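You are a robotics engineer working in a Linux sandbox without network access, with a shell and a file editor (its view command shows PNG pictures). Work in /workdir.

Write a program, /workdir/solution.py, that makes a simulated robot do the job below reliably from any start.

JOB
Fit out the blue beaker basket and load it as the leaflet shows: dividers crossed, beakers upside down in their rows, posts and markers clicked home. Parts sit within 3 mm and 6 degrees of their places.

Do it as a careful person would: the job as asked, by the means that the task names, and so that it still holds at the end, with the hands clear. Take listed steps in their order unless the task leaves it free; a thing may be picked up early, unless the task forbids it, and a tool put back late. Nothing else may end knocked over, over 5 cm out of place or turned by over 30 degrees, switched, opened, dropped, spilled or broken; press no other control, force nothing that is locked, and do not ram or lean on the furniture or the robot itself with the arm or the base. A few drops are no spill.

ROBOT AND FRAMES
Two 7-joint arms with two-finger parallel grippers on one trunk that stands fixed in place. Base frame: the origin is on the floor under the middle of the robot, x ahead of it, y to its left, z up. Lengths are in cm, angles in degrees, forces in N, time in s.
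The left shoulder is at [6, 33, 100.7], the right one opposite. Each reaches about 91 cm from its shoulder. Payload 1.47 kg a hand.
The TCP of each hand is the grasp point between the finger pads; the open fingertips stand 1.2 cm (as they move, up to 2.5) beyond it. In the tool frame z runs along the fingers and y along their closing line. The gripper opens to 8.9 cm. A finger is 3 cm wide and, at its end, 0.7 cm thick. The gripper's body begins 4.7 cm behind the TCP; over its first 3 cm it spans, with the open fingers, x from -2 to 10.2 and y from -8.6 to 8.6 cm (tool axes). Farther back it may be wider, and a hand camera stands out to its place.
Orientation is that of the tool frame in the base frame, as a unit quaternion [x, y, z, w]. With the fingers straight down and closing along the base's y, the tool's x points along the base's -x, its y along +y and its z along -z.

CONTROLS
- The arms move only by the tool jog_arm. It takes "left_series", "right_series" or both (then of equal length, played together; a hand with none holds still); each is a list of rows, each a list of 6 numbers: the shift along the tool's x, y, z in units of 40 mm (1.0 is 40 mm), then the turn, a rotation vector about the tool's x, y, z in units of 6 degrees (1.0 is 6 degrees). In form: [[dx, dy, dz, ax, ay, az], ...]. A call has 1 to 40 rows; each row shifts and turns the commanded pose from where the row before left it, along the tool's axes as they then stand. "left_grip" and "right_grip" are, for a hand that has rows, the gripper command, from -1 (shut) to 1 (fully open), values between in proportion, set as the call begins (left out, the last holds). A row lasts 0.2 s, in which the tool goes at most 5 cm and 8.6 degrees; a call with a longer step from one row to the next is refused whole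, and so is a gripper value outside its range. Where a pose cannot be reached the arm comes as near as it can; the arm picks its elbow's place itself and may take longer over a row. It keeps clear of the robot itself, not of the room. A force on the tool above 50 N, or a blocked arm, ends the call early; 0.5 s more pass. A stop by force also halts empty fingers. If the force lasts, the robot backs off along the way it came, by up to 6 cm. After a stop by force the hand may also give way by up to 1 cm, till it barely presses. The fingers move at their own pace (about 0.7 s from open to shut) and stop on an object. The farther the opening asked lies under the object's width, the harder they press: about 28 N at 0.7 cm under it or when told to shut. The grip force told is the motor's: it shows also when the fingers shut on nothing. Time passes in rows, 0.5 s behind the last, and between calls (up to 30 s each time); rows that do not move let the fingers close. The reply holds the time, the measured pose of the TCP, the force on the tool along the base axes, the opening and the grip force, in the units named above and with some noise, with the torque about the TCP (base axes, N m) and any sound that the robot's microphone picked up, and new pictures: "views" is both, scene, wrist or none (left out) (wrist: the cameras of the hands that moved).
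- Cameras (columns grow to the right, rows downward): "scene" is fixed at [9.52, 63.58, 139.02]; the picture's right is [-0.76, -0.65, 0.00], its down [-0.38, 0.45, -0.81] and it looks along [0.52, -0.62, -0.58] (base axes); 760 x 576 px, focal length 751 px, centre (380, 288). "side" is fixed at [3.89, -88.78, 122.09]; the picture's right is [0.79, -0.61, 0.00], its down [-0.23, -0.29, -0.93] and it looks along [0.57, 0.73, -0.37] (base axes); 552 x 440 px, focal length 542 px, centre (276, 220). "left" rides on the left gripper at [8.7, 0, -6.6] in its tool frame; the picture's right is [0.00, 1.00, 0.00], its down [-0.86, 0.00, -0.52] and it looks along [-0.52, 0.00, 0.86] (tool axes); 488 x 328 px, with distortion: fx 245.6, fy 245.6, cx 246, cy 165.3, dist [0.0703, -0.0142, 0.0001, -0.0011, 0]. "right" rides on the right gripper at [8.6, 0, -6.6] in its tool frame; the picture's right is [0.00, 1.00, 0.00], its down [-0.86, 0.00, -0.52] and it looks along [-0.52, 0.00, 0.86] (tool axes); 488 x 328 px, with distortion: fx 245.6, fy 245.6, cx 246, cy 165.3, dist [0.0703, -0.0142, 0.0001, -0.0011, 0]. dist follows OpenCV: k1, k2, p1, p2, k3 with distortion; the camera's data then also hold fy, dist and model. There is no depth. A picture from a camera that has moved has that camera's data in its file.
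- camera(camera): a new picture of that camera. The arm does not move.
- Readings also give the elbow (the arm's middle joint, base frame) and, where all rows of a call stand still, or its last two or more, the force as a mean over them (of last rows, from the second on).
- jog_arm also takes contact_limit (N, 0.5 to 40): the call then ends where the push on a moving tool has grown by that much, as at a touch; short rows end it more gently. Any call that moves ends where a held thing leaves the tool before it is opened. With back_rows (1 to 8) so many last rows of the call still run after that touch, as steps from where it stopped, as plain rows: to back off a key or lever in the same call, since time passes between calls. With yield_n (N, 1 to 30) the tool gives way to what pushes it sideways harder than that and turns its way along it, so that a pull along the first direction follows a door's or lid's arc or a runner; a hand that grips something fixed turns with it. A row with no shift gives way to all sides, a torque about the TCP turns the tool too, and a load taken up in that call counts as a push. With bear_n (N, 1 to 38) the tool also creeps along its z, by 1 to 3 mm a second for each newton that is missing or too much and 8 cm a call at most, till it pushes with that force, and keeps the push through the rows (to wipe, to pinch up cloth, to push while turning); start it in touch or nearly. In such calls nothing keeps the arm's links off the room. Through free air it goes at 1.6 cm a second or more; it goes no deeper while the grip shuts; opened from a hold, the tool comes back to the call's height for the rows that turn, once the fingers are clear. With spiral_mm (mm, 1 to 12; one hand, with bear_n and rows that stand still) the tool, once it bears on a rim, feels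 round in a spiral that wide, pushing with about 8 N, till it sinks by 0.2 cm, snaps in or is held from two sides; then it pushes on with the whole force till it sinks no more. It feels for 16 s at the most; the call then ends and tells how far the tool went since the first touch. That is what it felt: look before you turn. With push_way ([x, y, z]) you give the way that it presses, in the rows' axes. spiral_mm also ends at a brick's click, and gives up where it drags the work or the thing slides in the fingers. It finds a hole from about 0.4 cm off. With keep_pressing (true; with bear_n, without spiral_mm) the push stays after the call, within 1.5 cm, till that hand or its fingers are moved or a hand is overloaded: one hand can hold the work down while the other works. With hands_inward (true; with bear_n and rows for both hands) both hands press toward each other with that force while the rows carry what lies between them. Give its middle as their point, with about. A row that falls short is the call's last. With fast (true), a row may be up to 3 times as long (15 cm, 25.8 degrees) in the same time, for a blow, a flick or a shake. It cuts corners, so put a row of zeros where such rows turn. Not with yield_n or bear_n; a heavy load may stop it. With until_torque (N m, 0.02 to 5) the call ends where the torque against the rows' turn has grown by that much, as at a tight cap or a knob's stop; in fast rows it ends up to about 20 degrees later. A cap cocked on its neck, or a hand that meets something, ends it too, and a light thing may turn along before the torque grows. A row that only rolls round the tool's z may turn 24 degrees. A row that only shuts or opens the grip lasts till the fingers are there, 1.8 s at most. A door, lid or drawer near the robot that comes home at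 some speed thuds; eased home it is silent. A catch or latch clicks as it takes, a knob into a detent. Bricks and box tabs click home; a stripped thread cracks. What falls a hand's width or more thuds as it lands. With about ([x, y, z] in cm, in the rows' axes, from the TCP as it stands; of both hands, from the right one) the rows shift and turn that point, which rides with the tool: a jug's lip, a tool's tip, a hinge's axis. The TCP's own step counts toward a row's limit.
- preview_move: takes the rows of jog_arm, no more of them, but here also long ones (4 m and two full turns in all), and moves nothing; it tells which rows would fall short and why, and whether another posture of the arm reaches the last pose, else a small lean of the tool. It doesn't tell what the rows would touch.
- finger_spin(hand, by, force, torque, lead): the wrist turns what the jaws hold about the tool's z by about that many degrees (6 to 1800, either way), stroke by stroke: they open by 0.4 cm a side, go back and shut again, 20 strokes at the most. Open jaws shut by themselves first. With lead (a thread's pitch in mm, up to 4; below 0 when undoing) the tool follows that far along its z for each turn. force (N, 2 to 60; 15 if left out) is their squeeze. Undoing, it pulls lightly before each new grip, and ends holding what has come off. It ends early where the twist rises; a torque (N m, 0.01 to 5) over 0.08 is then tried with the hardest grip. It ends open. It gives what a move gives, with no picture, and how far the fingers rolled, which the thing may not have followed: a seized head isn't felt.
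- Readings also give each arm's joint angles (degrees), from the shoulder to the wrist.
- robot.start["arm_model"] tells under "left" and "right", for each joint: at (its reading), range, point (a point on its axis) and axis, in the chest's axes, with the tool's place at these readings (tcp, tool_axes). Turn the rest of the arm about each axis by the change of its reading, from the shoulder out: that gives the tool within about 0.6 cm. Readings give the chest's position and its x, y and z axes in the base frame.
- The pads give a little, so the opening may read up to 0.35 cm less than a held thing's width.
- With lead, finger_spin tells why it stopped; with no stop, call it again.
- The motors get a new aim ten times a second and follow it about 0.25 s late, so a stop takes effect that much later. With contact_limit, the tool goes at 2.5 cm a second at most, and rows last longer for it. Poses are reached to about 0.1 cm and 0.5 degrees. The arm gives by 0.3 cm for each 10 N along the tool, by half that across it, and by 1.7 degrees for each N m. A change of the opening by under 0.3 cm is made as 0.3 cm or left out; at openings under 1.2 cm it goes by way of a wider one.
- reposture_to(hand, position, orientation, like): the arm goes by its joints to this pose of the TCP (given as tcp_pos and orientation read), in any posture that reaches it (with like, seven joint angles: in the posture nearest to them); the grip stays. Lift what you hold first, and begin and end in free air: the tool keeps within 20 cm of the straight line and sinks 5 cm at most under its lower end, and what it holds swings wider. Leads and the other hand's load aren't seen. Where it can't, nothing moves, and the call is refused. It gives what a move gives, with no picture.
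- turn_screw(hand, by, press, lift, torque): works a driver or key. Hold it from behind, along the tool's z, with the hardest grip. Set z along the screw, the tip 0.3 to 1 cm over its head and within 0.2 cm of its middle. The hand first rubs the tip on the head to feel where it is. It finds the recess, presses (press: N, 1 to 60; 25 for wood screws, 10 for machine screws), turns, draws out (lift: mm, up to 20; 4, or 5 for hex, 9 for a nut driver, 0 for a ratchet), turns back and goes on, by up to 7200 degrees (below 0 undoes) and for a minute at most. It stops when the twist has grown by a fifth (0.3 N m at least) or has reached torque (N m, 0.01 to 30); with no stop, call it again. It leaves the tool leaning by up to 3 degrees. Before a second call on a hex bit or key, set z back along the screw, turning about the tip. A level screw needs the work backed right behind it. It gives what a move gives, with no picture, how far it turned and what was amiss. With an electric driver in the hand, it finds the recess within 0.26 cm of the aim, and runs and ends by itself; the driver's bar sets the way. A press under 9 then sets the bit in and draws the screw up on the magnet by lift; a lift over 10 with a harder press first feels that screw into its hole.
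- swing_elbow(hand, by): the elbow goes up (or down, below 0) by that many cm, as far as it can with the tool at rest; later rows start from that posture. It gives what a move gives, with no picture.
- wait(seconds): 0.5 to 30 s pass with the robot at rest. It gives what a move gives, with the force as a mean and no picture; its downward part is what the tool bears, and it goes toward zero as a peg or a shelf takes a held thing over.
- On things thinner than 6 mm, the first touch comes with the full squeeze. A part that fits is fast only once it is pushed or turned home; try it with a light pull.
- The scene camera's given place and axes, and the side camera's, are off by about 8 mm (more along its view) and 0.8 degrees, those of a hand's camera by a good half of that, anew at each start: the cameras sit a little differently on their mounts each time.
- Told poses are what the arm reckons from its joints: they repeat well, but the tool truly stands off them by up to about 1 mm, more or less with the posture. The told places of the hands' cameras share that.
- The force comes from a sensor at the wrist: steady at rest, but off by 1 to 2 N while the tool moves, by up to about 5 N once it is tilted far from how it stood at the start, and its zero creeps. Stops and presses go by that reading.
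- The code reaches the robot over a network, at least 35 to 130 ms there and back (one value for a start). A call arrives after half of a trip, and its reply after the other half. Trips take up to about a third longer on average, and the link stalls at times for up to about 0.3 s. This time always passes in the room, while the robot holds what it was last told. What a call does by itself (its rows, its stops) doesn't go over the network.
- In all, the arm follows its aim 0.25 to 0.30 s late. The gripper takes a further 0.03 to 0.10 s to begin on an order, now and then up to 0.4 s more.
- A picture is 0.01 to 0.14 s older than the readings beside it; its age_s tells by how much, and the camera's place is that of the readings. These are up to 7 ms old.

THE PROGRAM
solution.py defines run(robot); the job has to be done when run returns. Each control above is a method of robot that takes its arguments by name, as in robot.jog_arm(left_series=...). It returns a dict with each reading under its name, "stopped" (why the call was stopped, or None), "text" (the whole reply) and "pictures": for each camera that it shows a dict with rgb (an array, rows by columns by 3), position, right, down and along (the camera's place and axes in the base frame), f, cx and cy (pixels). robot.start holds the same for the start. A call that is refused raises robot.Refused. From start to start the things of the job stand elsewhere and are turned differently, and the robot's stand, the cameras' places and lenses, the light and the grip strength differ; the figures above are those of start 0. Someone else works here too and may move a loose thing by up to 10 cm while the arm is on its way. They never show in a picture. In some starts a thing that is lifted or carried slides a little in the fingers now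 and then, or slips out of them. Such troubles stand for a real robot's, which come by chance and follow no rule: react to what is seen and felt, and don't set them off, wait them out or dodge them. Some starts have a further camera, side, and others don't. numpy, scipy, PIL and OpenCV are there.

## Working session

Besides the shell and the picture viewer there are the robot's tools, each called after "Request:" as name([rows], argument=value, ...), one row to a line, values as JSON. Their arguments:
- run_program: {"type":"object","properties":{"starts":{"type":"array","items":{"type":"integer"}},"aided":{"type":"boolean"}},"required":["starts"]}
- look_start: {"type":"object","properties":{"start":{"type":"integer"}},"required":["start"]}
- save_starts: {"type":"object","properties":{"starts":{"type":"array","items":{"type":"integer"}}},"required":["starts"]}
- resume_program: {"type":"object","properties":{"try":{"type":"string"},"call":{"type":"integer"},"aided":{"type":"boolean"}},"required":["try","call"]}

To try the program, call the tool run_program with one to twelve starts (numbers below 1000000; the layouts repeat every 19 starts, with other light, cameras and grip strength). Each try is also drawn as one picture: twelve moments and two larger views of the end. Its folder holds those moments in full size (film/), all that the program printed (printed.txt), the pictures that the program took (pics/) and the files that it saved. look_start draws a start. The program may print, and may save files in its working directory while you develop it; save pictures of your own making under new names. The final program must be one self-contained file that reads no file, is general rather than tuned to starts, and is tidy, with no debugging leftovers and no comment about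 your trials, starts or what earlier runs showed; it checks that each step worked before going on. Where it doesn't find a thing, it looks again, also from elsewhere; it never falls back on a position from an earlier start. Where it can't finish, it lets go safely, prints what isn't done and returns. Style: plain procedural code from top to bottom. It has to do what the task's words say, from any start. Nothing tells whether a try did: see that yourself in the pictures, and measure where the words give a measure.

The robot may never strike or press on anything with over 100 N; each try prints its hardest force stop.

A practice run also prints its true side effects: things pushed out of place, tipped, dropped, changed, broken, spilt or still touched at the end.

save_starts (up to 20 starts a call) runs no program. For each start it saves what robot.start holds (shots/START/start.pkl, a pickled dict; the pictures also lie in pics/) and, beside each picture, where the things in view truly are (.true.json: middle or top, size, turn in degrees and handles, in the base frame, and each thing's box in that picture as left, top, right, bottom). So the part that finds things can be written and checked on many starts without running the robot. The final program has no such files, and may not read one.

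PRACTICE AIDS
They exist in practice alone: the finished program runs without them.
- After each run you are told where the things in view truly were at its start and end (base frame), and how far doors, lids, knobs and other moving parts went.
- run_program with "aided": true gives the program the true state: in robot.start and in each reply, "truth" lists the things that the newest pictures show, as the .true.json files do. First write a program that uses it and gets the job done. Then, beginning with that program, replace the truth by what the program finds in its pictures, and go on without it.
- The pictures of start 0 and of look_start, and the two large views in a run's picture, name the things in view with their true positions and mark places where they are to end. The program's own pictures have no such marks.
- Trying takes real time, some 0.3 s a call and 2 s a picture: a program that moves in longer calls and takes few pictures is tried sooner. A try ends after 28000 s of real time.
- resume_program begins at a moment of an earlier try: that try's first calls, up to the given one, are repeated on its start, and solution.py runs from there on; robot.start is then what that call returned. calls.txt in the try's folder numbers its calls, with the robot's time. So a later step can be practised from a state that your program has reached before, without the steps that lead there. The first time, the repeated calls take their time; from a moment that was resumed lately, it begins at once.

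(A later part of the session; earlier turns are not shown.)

View /workdir/v/s201a.png

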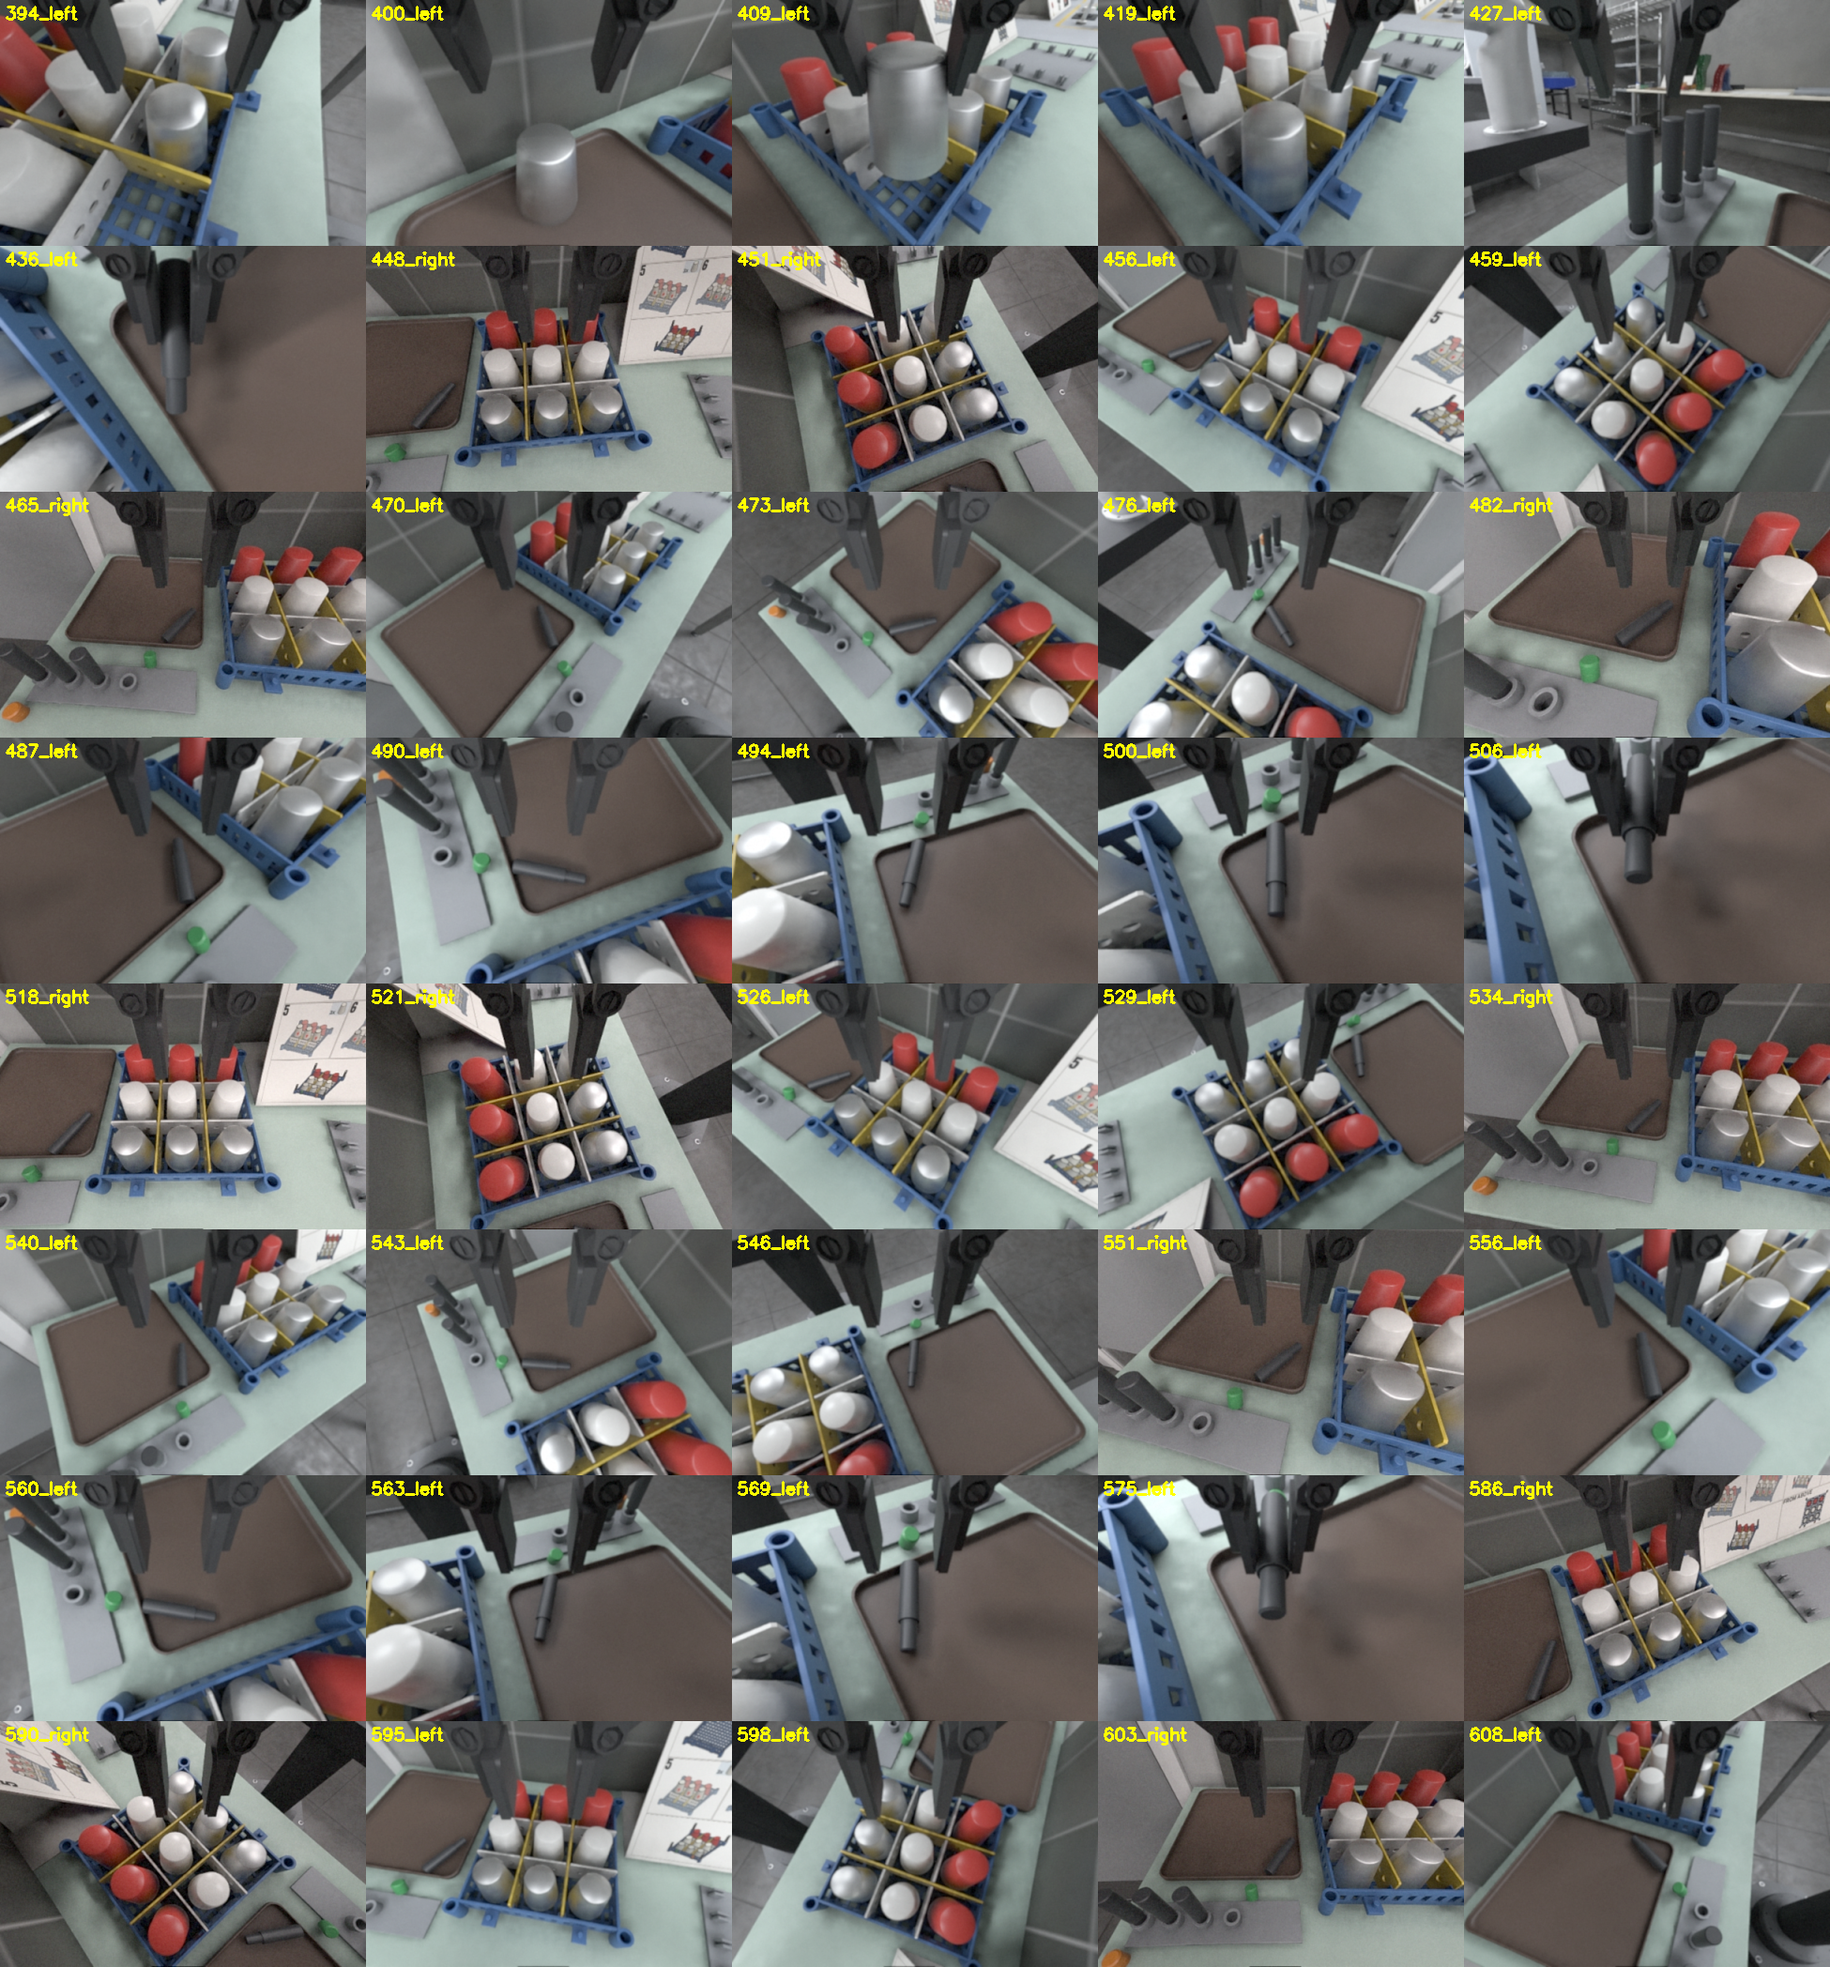

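View /workdir/v/s201b.png

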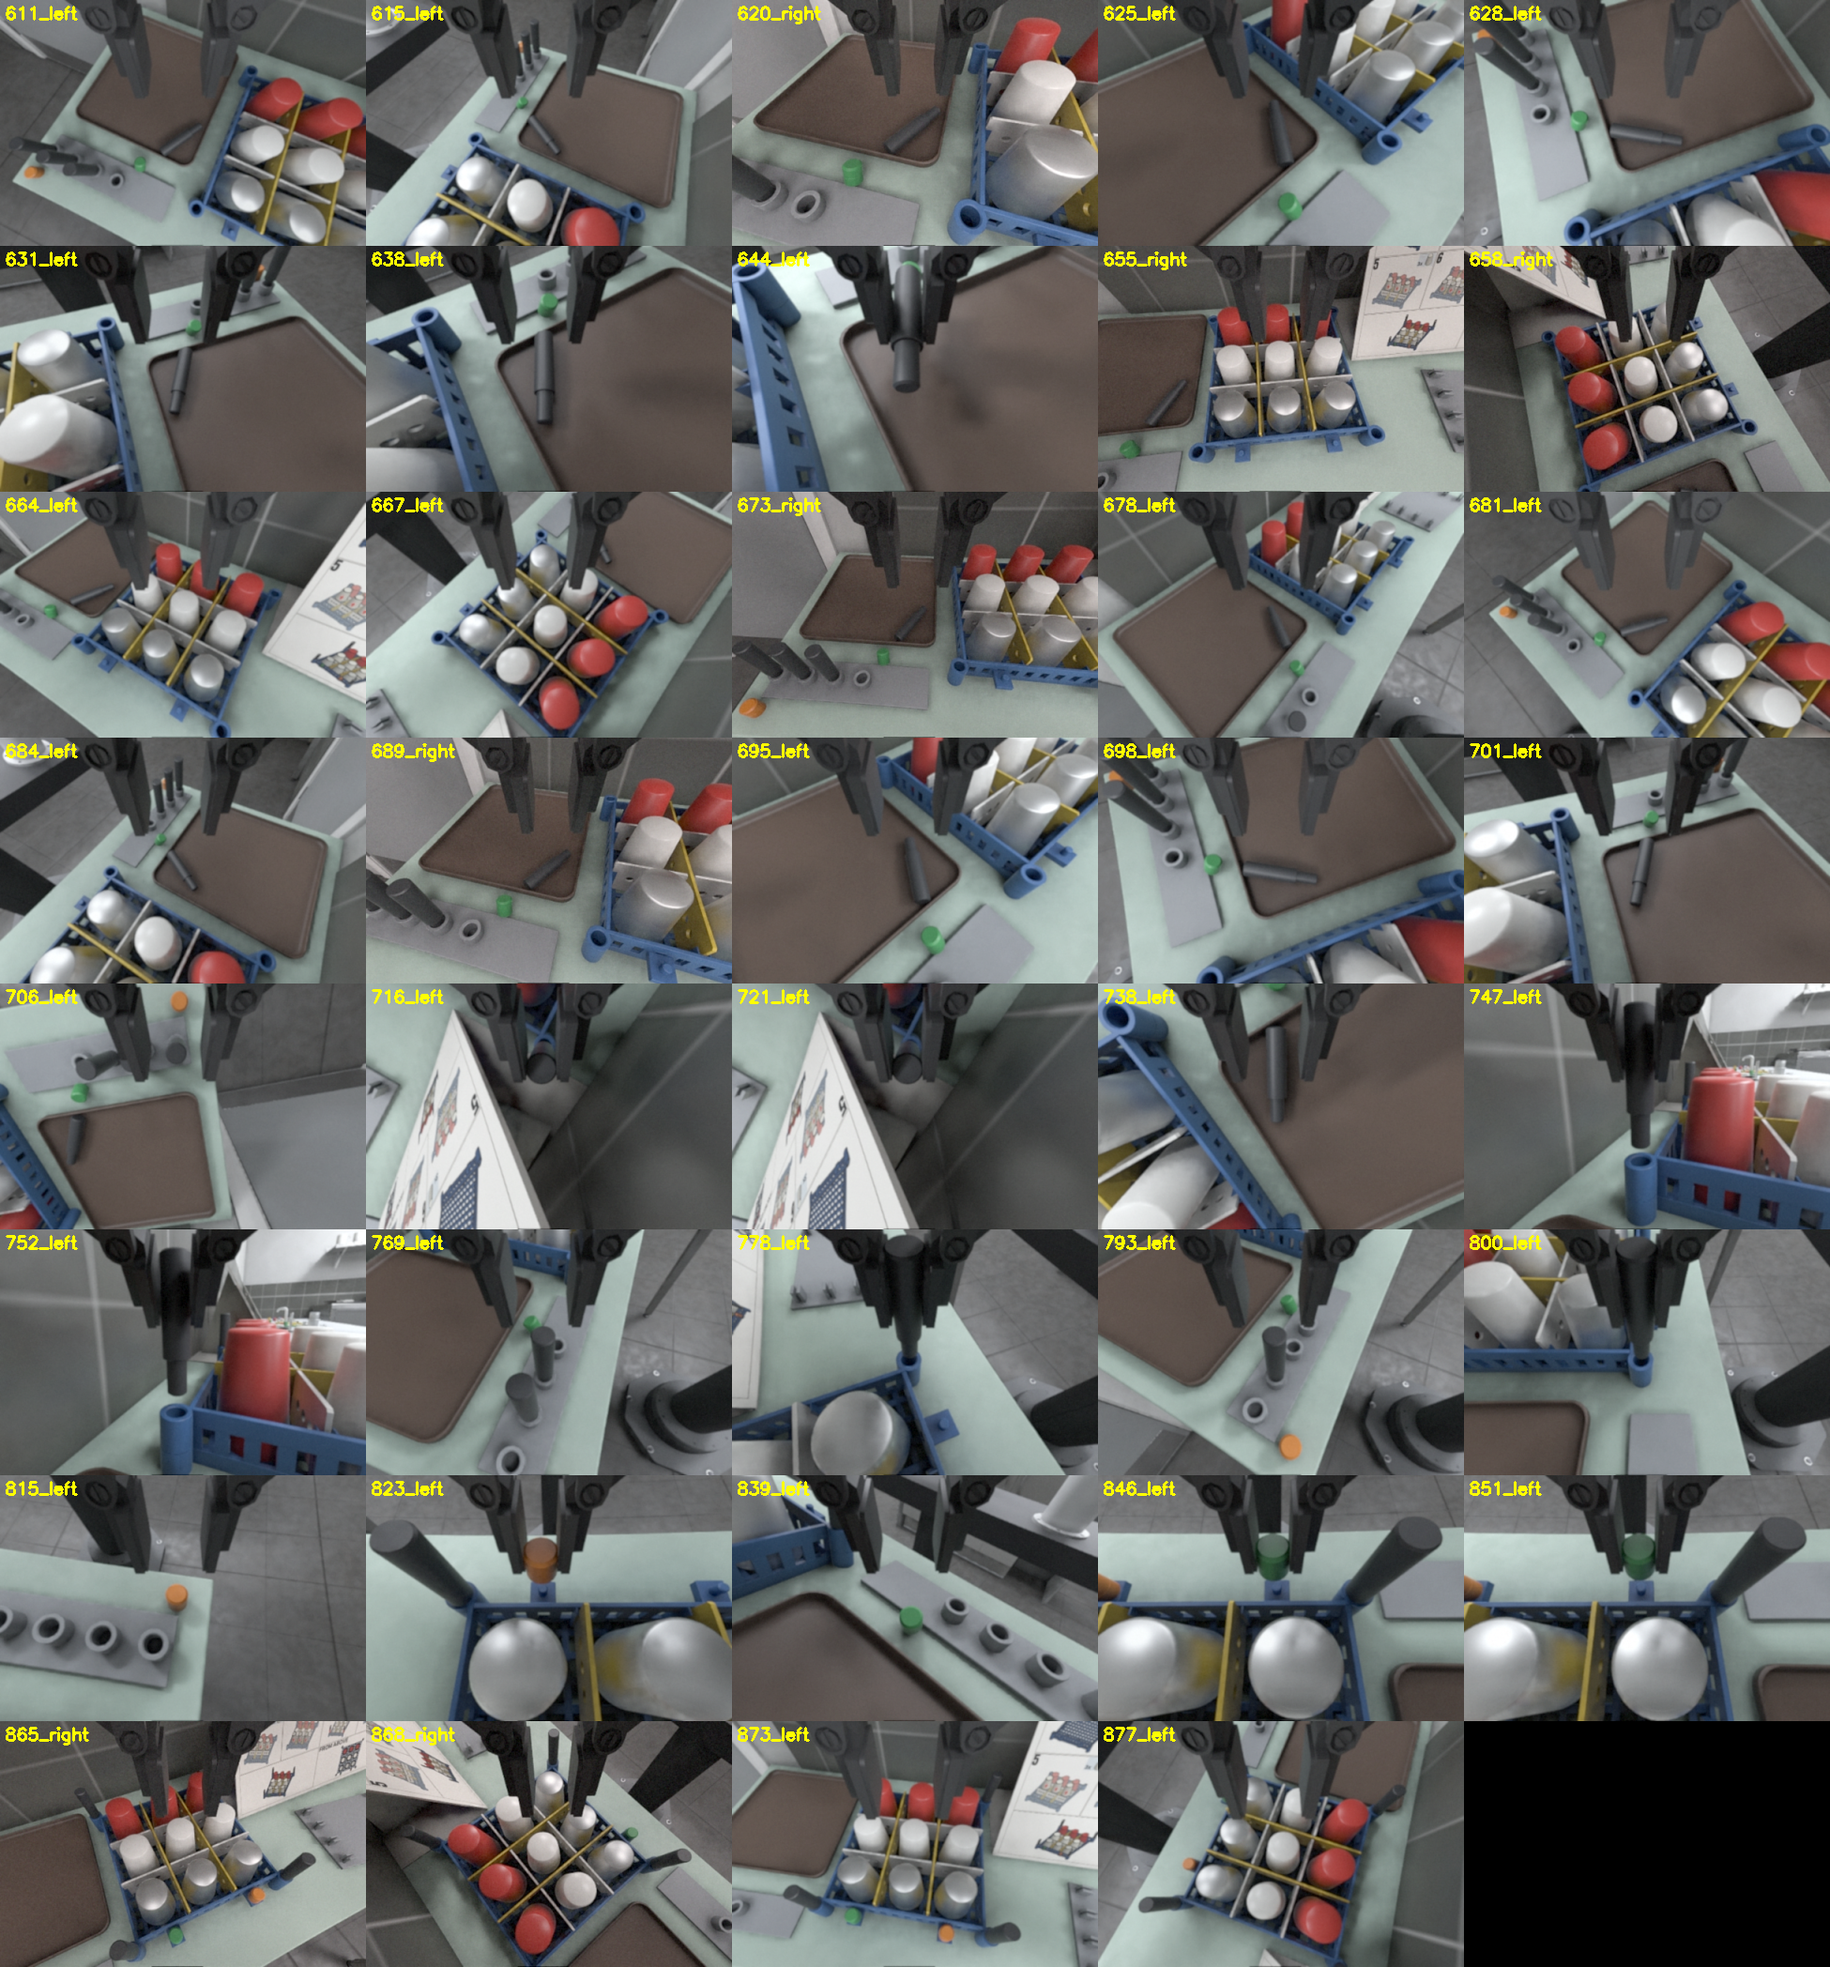

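```bash
cd /workdir && cat src/e_plan.py
```

```text
# ---------------------------------------------------------------- planning grips

# How high above its place a part is held for a last look, and how far off the hand stops before it takes one.
HOVER = {"divider": 9.0, "beaker": 6.8, "post": 4.0, "marker": 4.0}
APPROACH = 6.5
SHOVE = 5.5
# For round parts: how far from an end the fingers cross the axis, how far their tips reach beyond it, and how far
# they may stand to one side of it. The first of each is the best.
ROUND_GRIPS = {"beaker": ((1.8, 0.9), (0.9,), ()),
               "post": ((2.8, 1.2), (1.1, 0.5, 0.0), (-0.5, 0.5)),
               "marker": ((0.7, 0.4), (0.7, 0.35, 0.0), (-0.35, 0.35, -0.7, 0.7))}


def places():
    """What goes where in the basket's frame, in the leaflet's order."""
    wanted = [("white divider", shift(x, 0, FLOOR) @ turn("z", 90)) for x in (GROOVE, -GROOVE)]
    wanted += [("yellow divider", shift(0, y, FLOOR)) for y in (-GROOVE, GROOVE)]
    wanted += [(kind, shift(x, y, FLOOR)) for kind, x in zip(BEAKERS, (CELL, 0, -CELL)) for y in (-CELL, 0, CELL)]
    wanted += [("post", shift(x, y, POST_FOOT)) for x in (SOCKET, -SOCKET) for y in (-SOCKET, SOCKET)]
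    wanted += [(kind, shift(STUD_X, y, TAB_TOP)) for kind, y in zip(MARKERS, (-STUD_Y, STUD_Y))]
    return [{"kind": kind, "pose": pose, "thing": None, "tries": 0} for kind, pose in wanted]


def round_holds(kind):
    """Ways to take a round part across its axis: the pose of the point between the fingertips, a cost, whether
    the part can be put into the basket so, and how far the fingers reach past its widest place."""
    depths, beyonds, asides = ROUND_GRIPS[family(kind)]
    top = HEIGHT[kind]
    heights = {top - depths[0]: 0, top - depths[1]: 0.9, top / 2: 0.3, depths[0]: 0.4, depths[1]: 1.0}
    for pitch, height, (rank, beyond) in itertools.product(range(-180, 180, 5), heights, enumerate(beyonds)):
        placing = abs(pitch) <= 60 and height >= top / 2
        if placing and (rank == 0 or abs(pitch) >= 30) or pitch % 15 == 0:
            for aside in (0,) + (asides if abs(pitch) <= 45 and rank == 0 and height > top / 2 else ()):
                tips = shift(aside, 0, height) @ pointing(0, pitch) @ shift(z=beyond)
                bite = beyond + 1.25 * abs(np.cos(np.radians(pitch)))
                yield tips, heights[height] + 0.5 * rank + 0.7 * abs(aside), placing, bite


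def divider_holds(kind):
    """Ways to take a divider, told as for a round part: by its faces over any edge, or by its two long edges."""
    top = HEIGHT[kind]
    edges = [(shift(x, 0, top), abs(x) / 3, abs(x) <= 2) for x in (0, -2, 2, -6.5, 6.5, -9.5, 9.5)]
    edges += [(upside_down(kind) @ shift(x, 0, top), 0.3 + abs(x) / 8, False) for x in (0, -3.5, 3.5, -7, 7, -10, 10)]
    edges += [(shift(12.03 * way, 0, top / 2) @ turn("y", 90 * way), 1.5, False) for way in (-1, 1)]
    for (edge, cost, placing), (depth, shallow) in itertools.product(edges, ((3.0, 0), (1.2, 0.9), (0.2, 2.0))):
        for pitch in range(-45, 46, 5 if placing else 15):
            tips = edge @ shift(z=-depth) @ pointing(0, pitch) @ shift(z=1.1)
            yield tips, cost + shallow, placing and depth > 1, depth + 1.1
    for x, side, pitch in itertools.product((0, -3.5, 3.5, -7, 7, -10, 10), (-90, 90), range(-40, 41, 20)):
        for beyond, slant in itertools.product((1.3, 0.45), (0, -20, 20)):
            depth = beyond + top / 2 * np.sin(np.radians(abs(slant)))
            tips = turn("x", side + slant) @ pointing(0, pitch) @ shift(z=depth)
            yield shift(x, 0, top / 2) @ tips, 1.5 - beyond / 2 + abs(slant) / 15, False, depth + 0.3


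@functools.cache
def grips(kind):
    """All the ways to take a part. Each has the tool's pose in the part's frame, and the fingers' widths.
    A slim part that lies in a gap can also be taken with the fingers barely open."""
    found = []
    for tips, cost, placing, bite in (divider_holds if kind in DIVIDERS else round_holds)(kind):
        local = apply(inverse(tips), part_skin(kind))
        between = local[(np.abs(local[:, 0]) < 1.4) & (local[:, 2] < 0)]
        width = round(2 * np.abs(between[:, 1]).max(), 1)
        pose = tips @ shift(z=-fingertips(width))
        if between[:, 2].min() > -6.0 and clearances([pose], PALM_SKIN, [new_thing(kind, np.eye(4))])[0] > 0.6:
            found.append({"pose": pose, "width": width, "open": round(max(width + 1.3, 2.2), 1),
                          "cost": cost, "placing": placing, "bite": bite})
    across = [grip for grip in found if family(kind) in ("post", "marker") and abs(grip["pose"][2, 2]) < 0.6]
    return found + [{**grip, "open": round(grip["width"] + 0.5, 1), "cost": max(grip["cost"] + 0.5, 1.3),
                     "placing": False} for grip in across]


@functools.cache
def twists(kind, step=10):
    """The turns about its own axis that leave a part as it was."""
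    return np.array([turn("z", angle) for angle in range(0, 360, 180 if kind in DIVIDERS else step)])


def backed(tools, by):
    """Tool poses drawn back from what they grip: as nearly straight up as open fingers can slide along it."""
    tools = np.array(tools)
    closing = tools[..., :3, 1]
    way = (0, 0, 1) - closing * closing[..., 2:] - 2 * np.abs(closing[..., 2:]) * tools[..., :3, 2]
    tools[..., :3, 3] += by * unit(way)
    return tools


def shutting(grip):
    """The hand's points as it begins to shut, and as it goes on to the end, with the fingers at their final length."""
    widths = grip["open"], round((grip["open"] + grip["width"]) / 2, 1), grip["width"]
    first, *later = (hand_skin(width) + (0, 0, fingertips(grip["width"]) - fingertips(width)) for width in widths)
    return first, np.concatenate(later)


def tilt_cost(tools):
    tilt = apart(tools[..., :3, 2], np.array((0, 0, -1)))
    return np.where(tilt < 62, 0.5 * (tilt / 28) ** 2, np.inf)


def stances(job, hand, thing, poses, grip, things, tight=False):
    """The ways for a hand to come to a grip on a part that has one of some poses, and to go again. If it is `tight`,
    the fingertips may touch what it lies on, but mustn't catch on anything as they shut, and had better get past its
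    widest place. Gives the part's pose turned to suit each way, its cost, and the wrist's roll."""
    poses = (np.asarray(poses)[:, None] @ twists(thing["kind"])).reshape(-1, 4, 4)
    tools = poses @ grip["pose"]
    lever = poses[:, :3, :3] @ (middle(thing) - apply(grip["pose"], (0, 0, fingertips(grip["width"]) - 1)))
    costs = (tilt_cost(tools) + 0.15 * np.linalg.norm(lever[:, :2], axis=1)
             + np.maximum(arm_cost(job, hand, tools), arm_cost(job, hand, backed(tools, APPROACH))))
    for failed in job["failed"][hand]:
        distances = np.linalg.norm(tools[:, :3, 3] - failed[:3, 3], axis=1)
        costs += (distances < 4) + 3 * ((distances < 1.5) & (np.abs(tools[:, :3, 1] @ failed[:3, 1]) > 0.9))
    points, room = hand_skin(grip["open"]), np.full(len(tools), 9.0)
    first, least = (0.4, 0.08) if tight else (0, 0.25)
    checks = [(points[::9], first, 0, things), (points, APPROACH, 3, things)]
    checks += [(points, back, 0, things) for back in (first, 1.5, 3.5, APPROACH)]
    checks += [(some, first, 0, without(things, job["table"])) for some in shutting(grip) if tight]
    for some, back, rise, near in checks:
        left = np.isfinite(costs) & (room > least)
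        if left.any():
            room[left] = np.minimum(room[left], clearances(raised(backed(tools[left], back), rise), some, near, 1.3))
    costs = costs + np.where(room > least, np.maximum(1.3 - room, 0) ** 2, np.inf)
    usable = np.isfinite(costs)
    if tight and grip["bite"] < 0.7 and usable.any():
        short = sum(0.2 * (clearances(backed(tools[usable], back), points, things) < 0.05) for back in (0, 0.2))
        costs[usable] += 5 * np.maximum(0.3 + short - grip["bite"], 0)
    return poses[usable], costs[usable], arm_strain(job, hand, tools)[3][usable]


def least_tilt_cost(kind, poses, grip):
    return tilt_cost(np.asarray(poses)[:, None] @ twists(kind) @ grip["pose"]).min()


def ways_to_take(job, hand, thing, grip, things):
    """The stances for taking a part as it lies; they are kept until the next step of the work."""
    key = hand, id(grip), thing["pose"].tobytes(), sum(known["pose"] for known in things).tobytes()
    if key not in job["stances"]:
        others = without(things, thing)
        job["stances"][key] = stances(job, hand, thing, [thing["pose"]], grip, others, "fallen" in thing)
    return job["stances"][key]


def plan_move(job, choices, goals, things, hands=HANDS, placing=True):
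    """The best way for one hand to take one of some parts and set it down at one of some poses, or None."""
    best, kind = {"cost": np.inf}, choices[0]["kind"]
    at_goal = things if len(choices) > 1 else without(things, choices[0])
    poses = [thing["pose"] for thing in choices]
    bounds = [(grip["cost"] + least_tilt_cost(kind, poses, grip), least_tilt_cost(kind, goals, grip), grip)
              for grip in grips(kind) if grip["placing"] or not placing]
    bounds.sort(key=lambda bound: bound[0] + bound[1])
    for (to_take, to_put, grip), hand in itertools.product(bounds, hands):
        if to_take + to_put + 0.5 >= best["cost"]:
            break
        if len(choices) == 1 and not len(ways_to_take(job, hand, choices[0], grip, things)[0]):
            continue
        ends, end_costs, end_rolls = stances(job, hand, choices[0], goals, grip, at_goal, not placing)
        for thing in choices if len(ends) and to_take + end_costs.min() < best["cost"] else ():
            starts, start_costs, rolls = ways_to_take(job, hand, thing, grip, things)
            costs = (grip["cost"] + (start_costs + np.abs(rolls - present_roll(job, hand)) / 900)[:, None] + end_costs
                     + np.abs(rolls[:, None] - end_rolls) / 200
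                     + np.linalg.norm(ends[:, :3, 3] - position(thing), axis=1) / 100)
            if costs.size and costs.min() < best["cost"]:
                first, last = np.unravel_index(costs.argmin(), costs.shape)
                best = {"cost": costs.min(), "hand": hand, "thing": thing, "grip": grip,
                        "start": starts[first], "end": ends[last]}
    return best if np.isfinite(best["cost"]) else None


def picks(job, thing, things):
    """All the ways to pick a part up, the best first."""
    found = []
    for grip, hand in itertools.product(grips(thing["kind"]), HANDS):
        if np.isfinite(least_tilt_cost(thing["kind"], [thing["pose"]], grip)):
            starts, costs, _ = ways_to_take(job, hand, thing, grip, things)
            if len(costs):
                found.append({"cost": grip["cost"] + costs.min(), "hand": hand, "thing": thing, "grip": grip,
                              "start": starts[costs.argmin()]})
    return sorted(found, key=lambda pick: pick["cost"])


def finishing_grips(job, hand, thing, goal):
    """The best grips with which a hand can put a part into its place, each with the whole cost of that."""
    found = []
    for grip in grips(thing["kind"]):
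        if grip["placing"] and least_tilt_cost(thing["kind"], [goal], grip) < 1.4:
            costs = stances(job, hand, thing, [goal], grip, without(job["things"], thing))[1]
            if len(costs):
                found.append((grip["cost"] + costs.min(), grip))
    return sorted(found, key=lambda pair: pair[0])[:40]


def second_grips(kind, held, width, offers):
    """Of some grips and their costs, those that the other hand can take on a part while the first holds it with the
    tool's pose `held` in the part's frame. Gives each with its pose turned to suit, the best first."""
    giver, found = [hand_at(held, width)], []
    for cost, grip in offers:
        tools = twists(kind, 30) @ grip["pose"]
        angles = apart(tools[:, :3, 2], held[:3, 2])
        room = np.where(np.abs(angles - 90) < 26, 9.0, 0)
        for step, ahead, away in ((9, 0, 0), (1, 0, 0), (1, 2, 0), (1, 4.5, 0), (1, 0, 2), (1, 0, 4.5)):
            left = room > 0.6
            if left.any():
                moved = shift(*(away * held[:3, 2])) @ tools[left] @ shift(z=-ahead)
                room[left] = np.minimum(room[left], clearances(moved, hand_skin(grip["open"])[::step], giver))
        costs = cost + 2 * np.maximum(1.6 - room, 0) ** 2 + ((angles - 85) / 25) ** 2
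        found += [(costs[k], {**grip, "pose": tools[k]}) for k in np.flatnonzero(room > 0.6)]
    return sorted(found, key=lambda pair: pair[0])


def meetings(job, thing, tools):
    """Poses low over the table at which both hands can hold a part, given their poses in its frame; the best first."""
    left, right = (tools[hand][:3, 2] for hand in HANDS)
    up, side = -unit(left + right), unit(right - left)
    frame = shift(*(tools["left"][:3, 3] + tools["right"][:3, 3]) / 2)
    frame[:3, :3] = np.c_[np.cross(side, up), side, up]
    choices = list(itertools.product((9, 15, 21), range(-24, 25, 12), (7, 10, 13, 16, 19, 23), (-30, 0, 30), (0, -15)))
    poses = np.array([shift(job["table"]["pose"][0, 3] + x, y, job["level"] + z) @ turn("z", yaw) @ turn("y", pitch)
                      for x, y, z, yaw, pitch in choices]) @ inverse(frame)
    costs = np.array([z / 6 + abs(yaw) / 60 + abs(pitch) / 30 + abs(x - 15) / 12 for x, _, z, yaw, pitch in choices])
    for hand in HANDS:
        costs += tilt_cost(poses @ tools[hand]) / 3
        costs += np.maximum(*(arm_cost(job, hand, poses @ tools[hand] @ shift(z=-back)) for back in (0, APPROACH)))
    points = np.concatenate([apply(tools[hand], hand_skin(6.0)[::3]) for hand in HANDS]
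                            + [part_skin(thing["kind"])[::3]])
    for k in np.argsort(costs)[:np.isfinite(costs).sum()]:
        if clearances([poses[k]], points, without(job["things"], thing))[0] > 2.2:
            yield poses[k]


def plan_pass(job, hand, thing, held, width, finishing, twice):
    """A grip for the other hand on a part that this one holds, with which it can put the part into its place or,
    with `twice`, hand it back for that. Gives the cost and the grip, or None."""
    kind = thing["kind"]
    plain = [(grip["cost"], grip) for grip in grips(kind) if grip["cost"] < 1.3][::3]
    for cost, grip in second_grips(kind, held, width, plain if twice else finishing[other(hand)])[:12]:
        if next(meetings(job, thing, {hand: held, other(hand): grip["pose"]}), None) is not None:
            if not twice or plan_pass(job, other(hand), thing, grip["pose"], grip["open"], finishing, False):
                return cost, grip
    return None


def plan_relay(job, thing, goal):
    """A way to pick a part up from which it can be passed from hand to hand and then put into its place, or None."""
    ways, best = picks(job, thing, job["things"]), {"cost": np.inf}
    finishing = {hand: finishing_grips(job, hand, thing, goal) for hand in HANDS if ways}
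    for twice, count in ((False, 30), (True, 5)):
        for way in [way for way in ways if finishing[way["hand"] if twice else other(way["hand"])]][:count]:
            if way["cost"] + 5 * twice < best["cost"]:
                passed = plan_pass(job, way["hand"], thing, way["grip"]["pose"], way["grip"]["open"], finishing, twice)
                if passed and way["cost"] + passed[0] + 5 * twice < best["cost"]:
                    best = {**way, "cost": way["cost"] + passed[0] + 5 * twice, "finishing": finishing}
    return best if np.isfinite(best["cost"]) else None


def spots(job, thing):
    """Some free level places on the tray and the table for a part to stand on, the most open ones first."""
    poses = on_table(job, 2.5, 0)
    inset = apply(inverse(job["table"]["pose"]), poses[:, :3, 3])
    poses = poses[(inset[:, 0] > 4) & (np.abs(inset[:, 1] + TABLE_LENGTH / 2) < TABLE_LENGTH / 2 - 7)]
    for tray in [thing for thing in job["things"] if thing["kind"] == "tray"]:
        poses = np.r_[poses, [tray["pose"] @ shift(x, y) for x in (-9, 0, 9) for y in (-8.2, 0, 8.2)]]
    others, radius = without(job["things"], thing), max(thing["shape"][0]["high"][0] + 0.4, 2.5)
    column = skin([revolved([(radius, 0.2), (radius + 1, 4), (radius + 1, 10)], sides=12)], 1.5)
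    poses = poses[clearances(poses, column, others) > 0.1]
    openness = np.minimum(gaps(poses[:, :3, 3] + (0, 0, 5), without(others, job["table"]), 12), 12)
    to_edge = np.minimum(apply(inverse(job["table"]["pose"]), poses[:, :3, 3])[:, 0], 10)
    return peaks(poses, 20 + openness + to_edge - np.linalg.norm(poses[:, :3, 3] - position(thing), axis=1) / 8, 7, 10)


def plan_aside(job, thing, goal=None, later=None, away_from=()):
    """A way to stand a beaker or a marker on a free spot, well away from some things. If there is a goal, it has to
    be able to go there from that spot, among the things as they are or as they will be `later`."""
    free = spots(job, thing) if thing["kind"] in BEAKERS + MARKERS else []
    free = [spot for spot in free if gaps(spot[None, :3, 3], away_from, 10.0)[0] > 9]
    for _ in range(3):
        plan = plan_move(job, [thing], free, job["things"], placing=False) if free else None
        if not plan or goal is None:
            return plan
        if plan_move(job, [new_thing(thing["kind"], plan["end"])], [goal], without(later or job["things"], thing)):
            return plan
        free = [spot for spot in free if np.linalg.norm(spot[:3, 3] - plan["end"][:3, 3]) > 9]
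    return None


def plan_laying(job, thing):
    """A way to lay a round part on its side on an open spot, with its top toward the robot."""
    radius = thing["shape"][0]["high"][0]
    goals = [shift(*spot[:3, 3]) @ shift(z=radius) @ turn("z", yaw) @ turn("y", 90) @ shift(*-middle(thing))
             for spot in spots(job, thing)[:3] for yaw in (150, 180, 210)]
    if not goals or thing["kind"] in DIVIDERS:
        return None
    return plan_move(job, [thing], goals, job["things"], placing=False)


def strokes(job, hand, divider, way):
    """Strokes of the shut fingers that push a divider along by one end: the tool's poses on each, and their costs."""
    along = way * unit(divider["pose"][:3, 0] * (1, 1, 0))
    yaw, points = np.degrees(np.arctan2(along[1], along[0])), hand_skin(0)
    touches = [shift(*apply(divider["pose"], (-12.03 * way, 0, height))) for height in np.arange(0.5, 5, 0.3)]
    hands = [shift(z=-0.9) @ turn("z", yaw) @ turn("x", roll) @ pointing(facing, pitch) @ shift(z=-fingertips(0))
             for roll, facing, pitch in itertools.product((0, -10, 10, -20, 20), (0, 180), (0, -20, 20))]
    tools = (np.array(touches)[:, None] @ hands).reshape(-1, 4, 4)
    paths = nudge(np.outer(np.linspace(-3.2, SHOVE - 1.5, 6), np.r_[along, 0, 0, 0])) @ tools[:, None]
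    ends = [paths[:, -1], paths[:, 0], raised(paths[:, 0], APPROACH)]
    costs = tilt_cost(tools) + 15 * tools[:, 2, 1] ** 2 + np.max([arm_cost(job, hand, poses) for poses in ends], 0)
    room, others = np.where(np.isfinite(costs), 9.0, 0), without(job["things"], divider)
    checks = [(paths[:, -1], points[::9], others)] + [(paths[:, k], points, others) for k in range(5, 0, -1)]
    checks += [(raised(paths[:, 0], rise), points, job["things"]) for rise in (0, 3, APPROACH)]
    for poses, some, things in checks:
        left = room > 0.15
        if left.any():
            room[left] = np.minimum(room[left], clearances(poses[left], some, things, 1.0))
    return paths, costs + np.where(room > 0.15, 6 * (1 - room) ** 2, np.inf)


def plan_shove(job, divider):
    """A way to push a divider lengthwise out from between other things, so that its end can be gripped, or None."""
    best, others = {"cost": np.inf}, without(job["things"], divider)
    points = apply(divider["pose"], part_skin(divider["kind"]))
    for way in (-1, 1):
        step = SHOVE * way * unit(divider["pose"][:3, 0] * (1, 1, 0))
        moved = {**divider, "pose": shift(*step) @ divider["pose"]}
        blocked = any(gaps(points + step, [near]).min() < min(gaps(points, [near]).min() - 0.4, 0.3) for near in others)
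        on_top = gaps(position(moved)[None] + step, [job["table"]], 9.0)[0] < position(moved)[2] - job["level"] + 0.1
        for pick, hand in itertools.product(picks(job, moved, others)[:1] if on_top and not blocked else (), HANDS):
            paths, costs = strokes(job, hand, divider, way)
            if pick["cost"] + costs.min() < best["cost"]:
                best = {"cost": pick["cost"] + costs.min(), "hand": hand, "path": paths[costs.argmin()]}
    return best if np.isfinite(best["cost"]) else None
```

```bash
cd /workdir && cat dev/rec.py | head -150; for s in 11 30 49 68 87 106 125 144 163 182 201; do ls -d runs/*_start$s 2>/dev/null | while read d; do echo "$d: $(cat $d/printed.txt | tail -4 | cut -c1-80 | tr '\n' '|')"; done; done
```

```text
# ---- development wrapper
import pickle as _pickle, time as _time, sys as _sys, traceback as _tb
np.set_printoptions(suppress=True, linewidth=250, precision=2)
_LOG = []; _S = {'n': 0, 'job': None, 'truth': None, 'clock': 0, 'all': {}}; _SNAPS = []
_TR = open('trace.txt', 'w'); _print = print
def _t(*a): _print('[%d %.0fs]' % (_S['n'], _S['clock']), *a, file=_TR, flush=True)
def print(*a): _t('SAY', *a); _print(*a) if 'one' in a[0] or 'fitted' in a[0] or not _STAGE else None
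class _Rec:
    def __init__(self, robot):
        self._r = robot; self.start = robot.start; self.Refused = robot.Refused
    def __getattr__(self, name):
        fn = getattr(self._r, name)
        def call(**kw):
            try:
                r = fn(**kw)
            except self.Refused as e:
                _t('   REFUSED', name, e); raise
            _S['n'] += 1
            _S['clock'] = r.get('clock', _S['clock'])
            if r.get('pictures'): _S['truth'] = r.get('truth')
            _LOG.append((name, kw, {k: v for k, v in r.items() if k != 'pictures'}))
            odd = {k: v for k, v in r.items() if v is not None and not k.startswith(('left_', 'right_', 'chest', 'pictures', 'truth', 'text', 'right joints', 'left joints', 'clock', 'every row', 'stopped in', 'taken', 'stops so far'))}
            if 'as much as was asked' in str(odd.get('stopped')): odd.pop('stopped')
            if 'stopped' in odd: odd['stopped'] = odd['stopped'].split('hand): ')[-1].split('; the commanded')[0]
            if odd: _t('   !', name, {k: str(v)[:170] for k, v in odd.items()})
            if _time.time() - _S['w'] > _LIMIT: raise TimeoutError
            return r
        return call
def _wrap(name, after, before=None):
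    fn = globals()[name]
    def w(*a, **k):
        pre = before(*a, **k) if before else None
        r = fn(*a, **k); after(r, pre, _sys._getframe(1).f_code.co_name, *a, **k); return r
    globals()[name] = w
def _truths():
    seen = []
    for e in _SNAPS[:-9:-1]:
        seen += e['truth'] or []
        if e['who'] != 'look_about': break
    return seen
def _true(thing):
    k = {'basket': 'beaker basket', 'post': 'stacking post'}.get(thing['kind'], thing['kind'])
    c = [t for t in _truths() if t['name'] == k]
    if not c: return ''
    m = apply(thing['pose'], (-0.35, 0, 2.2) if k == 'beaker basket' else (0, 0, HEIGHT[thing['kind']] / 2))
    t = min(c, key=lambda t: np.linalg.norm(m - t['centre']))
    return 'T %s tilt %s/%.0f' % (m - t['centre'], t['tilt'], 180 - lean(thing['pose']) if 'beaker' in thing['kind'] else lean(thing['pose'])) if np.linalg.norm(m - t['centre']) < 3.5 or k != 'stacking post' else ''
def _fit(r, pre, who, thing, pictures, things, spread, reaches=None, frame=None):
    if who in ('basket_in', '<listcomp>', 'search_upright', 'find_scenery', 'search_fallen', 'measure_basket', 'seat_camera', 'look_before_placing', 'check_known', 'marker_mark'): _S['q'] = r; return
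    f = shift(*apply(pre, middle(thing))) if frame is None else frame
    _t('  fit', who, thing['kind'], 'q %.2f' % r, as_step(inverse(f) @ thing['pose'] @ inverse(pre) @ f), _true(thing))
_wrap('fit', _fit, lambda thing, *a, **k: thing['pose'])
_wrap('body_likeness', lambda r, p, who, thing, *a: _t('  known', thing['kind'], 'q %.2f b %.2f' % (_S['q'], r), position(thing).round(1), _true(thing)) if who == 'check_known' else None)
_wrap('quality', lambda r, p, who, *a: _t('  rim %.2f' % r) if who == 'follow_basket' and r < 0.55 else None)
_wrap('calibrate', lambda r, *a: _t('calibrate', r[0][:3, 3], round(heading(r[0]), 2), 'mismatch %.1f' % r[1]))
_wrap('search_upright', lambda r, p, who, job, kind, pics, n, *a: _t('upright', kind, n, *[t['pose'][:3, 3].round(1) for t in r]))
def _fallen(r, p, who, job, kind, pics, near, radius):
    _t('fallen', kind, 'pics', [p_['index'] for p_ in pics], 'near', near.round(1), radius)
    for m, t in r[:3]: _t('     %.2f' % m, position(t).round(1), t['pose'][:3, 2], _true(t))
_wrap('search_fallen', _fallen)
_wrap('slots_shown', lambda r, p, who, thing, *a: _t('  openings %.2f' % r, thing['pose'][:3, 2]))
_wrap('settle', lambda r, p, who, thing, *a: _t('  settled', position(thing), thing['pose'][:3, 2], _true(thing)))
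_wrap('forget', lambda r, p, who, job, thing: _t(' FORGET', who, thing['kind'], position(thing).round(1)))
def _desc(r):
    g = r['grip']['pose']; s = r['start'] @ g; e = r.get('end', r['start']) @ g
    return '%s %s tilt %d->%d yaw %d->%d w %.1f cost %.1f(%.1f) from %s to %s' % (r['thing']['kind'], r['hand'], 180 - lean(s), 180 - lean(e), round(heading(s)), round(heading(e)), r['grip']['width'], r['cost'], r['grip']['cost'], position(r['thing']).round(1), r['end'][:3, 3].round(1) if 'end' in r else 'relay')
def _glide(r, p, who, job, hand, poses, *a, **k):
    e = as_step(tool(job, hand) @ inverse(poses[-1])); e[:3] = tool(job, hand)[:3, 3] - poses[-1][:3, 3]
    if r or np.abs(e[:3]).max() > 0.35 or who in ('lead', 'click_home', 'shove'):
        _t('  glide', who, hand[0], k.get('contact_limit', ''), 'STOP' if r else '', 'err', e[:3], 'F', force(job, hand), 'w', opening(job, hand))
_plain_glide = glide
def glide(job, hand, poses, step=3.0, **k):
    d = _S.get('drop')
    if d is not None and job['held'][hand] is not None and not k and step == 3.0:
        rows = rows_through(job['aim'][hand], poses, step, 7.0)
        if d < len(rows):
            if d > 0: jog(job, hand, rows[:d])
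            w = opening(job, hand) + 1.5
            jog(job, hand, rows[d:d + 2], **{hand + '_grip': min(1, 2 * w / FULL_OPEN - 1)})
            set_fingers(job, hand, 0)
            job['aim'][hand] = tool(job, hand); _S['drop'] = None
            _t('STAGED DROP', job['held'][hand]['kind'], position(job['held'][hand]).round(1))
            return 'the held thing left the tool'
        _S['drop'] -= len(rows)
    return _plain_glide(job, hand, poses, step, **k)
_wrap('glide', _glide)
for _n in ('seat_beaker', 'seat_divider', 'click_home'):
    _wrap(_n, lambda r, p, who, job, hand, goal, n: _t(' SEAT', r, 'off', job['held'][hand]['pose'][:3, 3] - goal[:3, 3], 'F', force(job, hand), job['heard'].replace('None', '').split()[-2:]))
_plain_click = click_home
def click_home(job, hand, goal, attempt):
    if attempt == 0 and _S['rng'].random() < _STAGE.get('weak', 0):
        w = opening(job, hand) - _S['rng'].uniform(0.22, 0.34)
        set_fingers(job, hand, w); _t('STAGED WEAK', w, opening(job, hand), job['readings'][hand + '_grasp_force'])
    return _plain_click(job, hand, goal, attempt)
_wrap('overhang', lambda r, *a: _t('  overhang %.2f' % r))
_wrap('travel', lambda r, p, who, job, hand, goal: _t('  travel', who, hand, r[-60:], goal[:3, 3]) if r else None)
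_wrap('go_and_face', lambda r, p, who, job, hand, *a: _t('  NO VIEW', hand, a) if not r else None)
_wrap('set_fingers', lambda r, p, who, job, hand, w: _t('  grip', hand[0], r, job['readings'][hand + '_grasp_force']) if w == 0 else None)
def _before_take(job, plan):
    _t('TAKE', _desc(plan)); k = plan['thing']['kind']; _S['drop'] = None
    n = _S['all'].get(family(k), 0)
    if _S['rng'].random() < _STAGE.get(family(k), 0) and n < _MOST.get(family(k), 2) and 'fallen' not in plan['thing']:
        _S['drop'] = int(_S['rng'].integers(0, _STAGE.get('rows', 7 if k in MARKERS else 17))); _S['all'][family(k)] = n + 1
_wrap('take', lambda r, *a: _t(' TROUBLE take', r) if r else None, _before_take)
_wrap('plan_shove', lambda r, p, who, job, thing: _t(' SHOVE', r and (r['hand'], round(r['cost'], 1), r['path'][0][:3, 3], r['path'][-1][:3, 3], round(180 - lean(r['path'][0])))))
for _n in ('put', 'hand_over', 'set_down', 'press_home', 'shove'):
    _wrap(_n, lambda r, p, who, *a, n=_n: _t(' TROUBLE' if r else ' done', n, r))
_wrap('plan_pass', lambda r, p, who, job, hand, thing, held, w, f, twice: _t(' PASS', twice, r and (round(r[0], 1), held[:3, 3], r[1]['pose'][:3, 3])) if who == '<genexpr>' else None)
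def _snap(r, p, who, job, camera):
    _S['job'] = job; r['index'] = len(_SNAPS)
    _SNAPS.append({'n': _S['n'], 'who': who, 'camera': camera, 'truth': _S['truth'], 'picture': {k: (np.clip(v + .5, 0, 255).astype(np.uint8) if k == 'raw' else v) for k, v in r.items() if k not in ('rgb', 'own')},
                   'width': {h: opening(job, h) for h in HANDS}, 'tools': {h: tool(job, h) for h in HANDS}, 'mount': dict(job['mount']), 'balance': dict(job['balance']),
                   'things': [(t['kind'], t['pose'], any(t is h for h in job['held'].values()), any(t is q['thing'] for q in job['places']), t.get('fallen')) for t in job['things'] if t['kind'] != 'blanket']})
    if who != 'look_about': _t('  pic', len(_SNAPS) - 1, camera, who)
_wrap('snap', _snap)
_wrap('look_about', lambda r, p, who, *a: _t('  pics', who, [q['index'] for q in r]))
def _judge():
    T = _truths(); B = [t for t in T if t['name'] == 'beaker basket']
    if not B: return
    B = shift(*B[0]['centre'][:2], B[0]['foot_top_z'][0]) @ turn('z', B[0]['yaw'] + 90) @ shift(0.35); out = []
    for p in places()[:17]:
        c = [t for t in T if t['name'] == p['kind'].replace('post', 'stacking post')]
        g = apply(B @ p['pose'], (0, 0, HEIGHT[p['kind']] / 2)); e = min([np.linalg.norm(g - t['centre']) for t in c] + [99])
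        out.append('-' if e > 3 else '%d' % round(e * 10))
    _t('ERR mm', *out); _print('err mm', ''.join(o if len(o) == 1 else '(%s)' % o for o in out))
_JOBS = {}
def _keep(job, place):
    slim = {k: v for k, v in job.items() if k not in ('robot', 'stances', 'readings')}
    shapes = [(t, t.pop('shape')) for t in job['things']]
    _JOBS[_S['n']] = _pickle.dumps(slim)
    for t, s in shapes: t['shape'] = s
    _t('WORK', place['kind'], place['tries'])
_wrap('work_on', lambda *a: None, _keep)
_plain_survey = survey
def survey(job):
    if not _RESUME: return _plain_survey(job)
    job.update(_pickle.loads(_S['old'][1][_RESUME[1]]))
    for t in job['things']: t['shape'] = SHAPES[t['kind']]
    return True
_run = run
def run(robot):
    t, _S['w'] = _time.process_time(), _time.time()
    rec = _Rec(robot)
    if _RESUME:
        _S['old'] = _pickle.load(open('/workdir/runs/%s/jobs.pkl' % _RESUME[0], 'rb')); _S['n'] = _RESUME[1]
        old_log = _pickle.load(open('/workdir/runs/%s/log.pkl' % _RESUME[0], 'rb'))[1][:_RESUME[1]]; _LOG.extend(old_log)
        rec.start = dict(_S['old'][0])
        for e in old_log: rec.start.update({k: v for k, v in e[2].items() if k != 'pictures'})
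runs/005_start11: left True [ 1.1 20.8 25.7] 25 0 [-1.9, 35.5, 21.1, 64.6, -12.4, 81.9, -137.9] 49|   [41] camera {'taken': ''}|None|cpu 0.6|
runs/008_start30: white divider: not found|white divider: lost|Not done: white divider, yellow divider, yellow divider, red beaker, red beaker,|cpu 83 real 535 calls 380 pics 71|
runs/010_start30:                                         ^^^^^^^^^^^^^^^^^^|TimeoutError||cpu 542 real 4200 pics 442|
runs/011_start30: Not done: orange marker, green marker|err mm 1101211121221--21|cpu 297 real 1908 pics 215|
runs/018_start49: green marker: laid down|The basket is fitted out and loaded.|err mm 1100111111011--11|cpu 148 real 1632 pics 144|
runs/015_start68: orange marker: not found|The basket is fitted out and loaded.|err mm 0100201211111--11|cpu 57 real 921 pics 92|
runs/016_start87: white beaker: lost|The basket is fitted out and loaded.|err mm 1100112111220--11|cpu 62 real 1135 pics 85|
runs/020_start106: The basket is fitted out and loaded.|err mm 0100102112111--22|cpu 183 real 1724 pics 130|
runs/029_start125: The basket is fitted out and loaded.|err mm 0100111111111--00|cpu 97 real 1188 pics 91|
runs/030_start144: The basket is fitted out and loaded.|
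runs/040_start144: halted|cpu 95 real 652 pics 49|
runs/035_start163: white beaker: lost|white beaker: the fingers met something|The basket is fitted out and loaded.|
runs/041_start182: The basket is fitted out and loaded.|
runs/047_start201: post: laid down|post: laid down|post: laid down|The basket is fitted out and loaded.|
```

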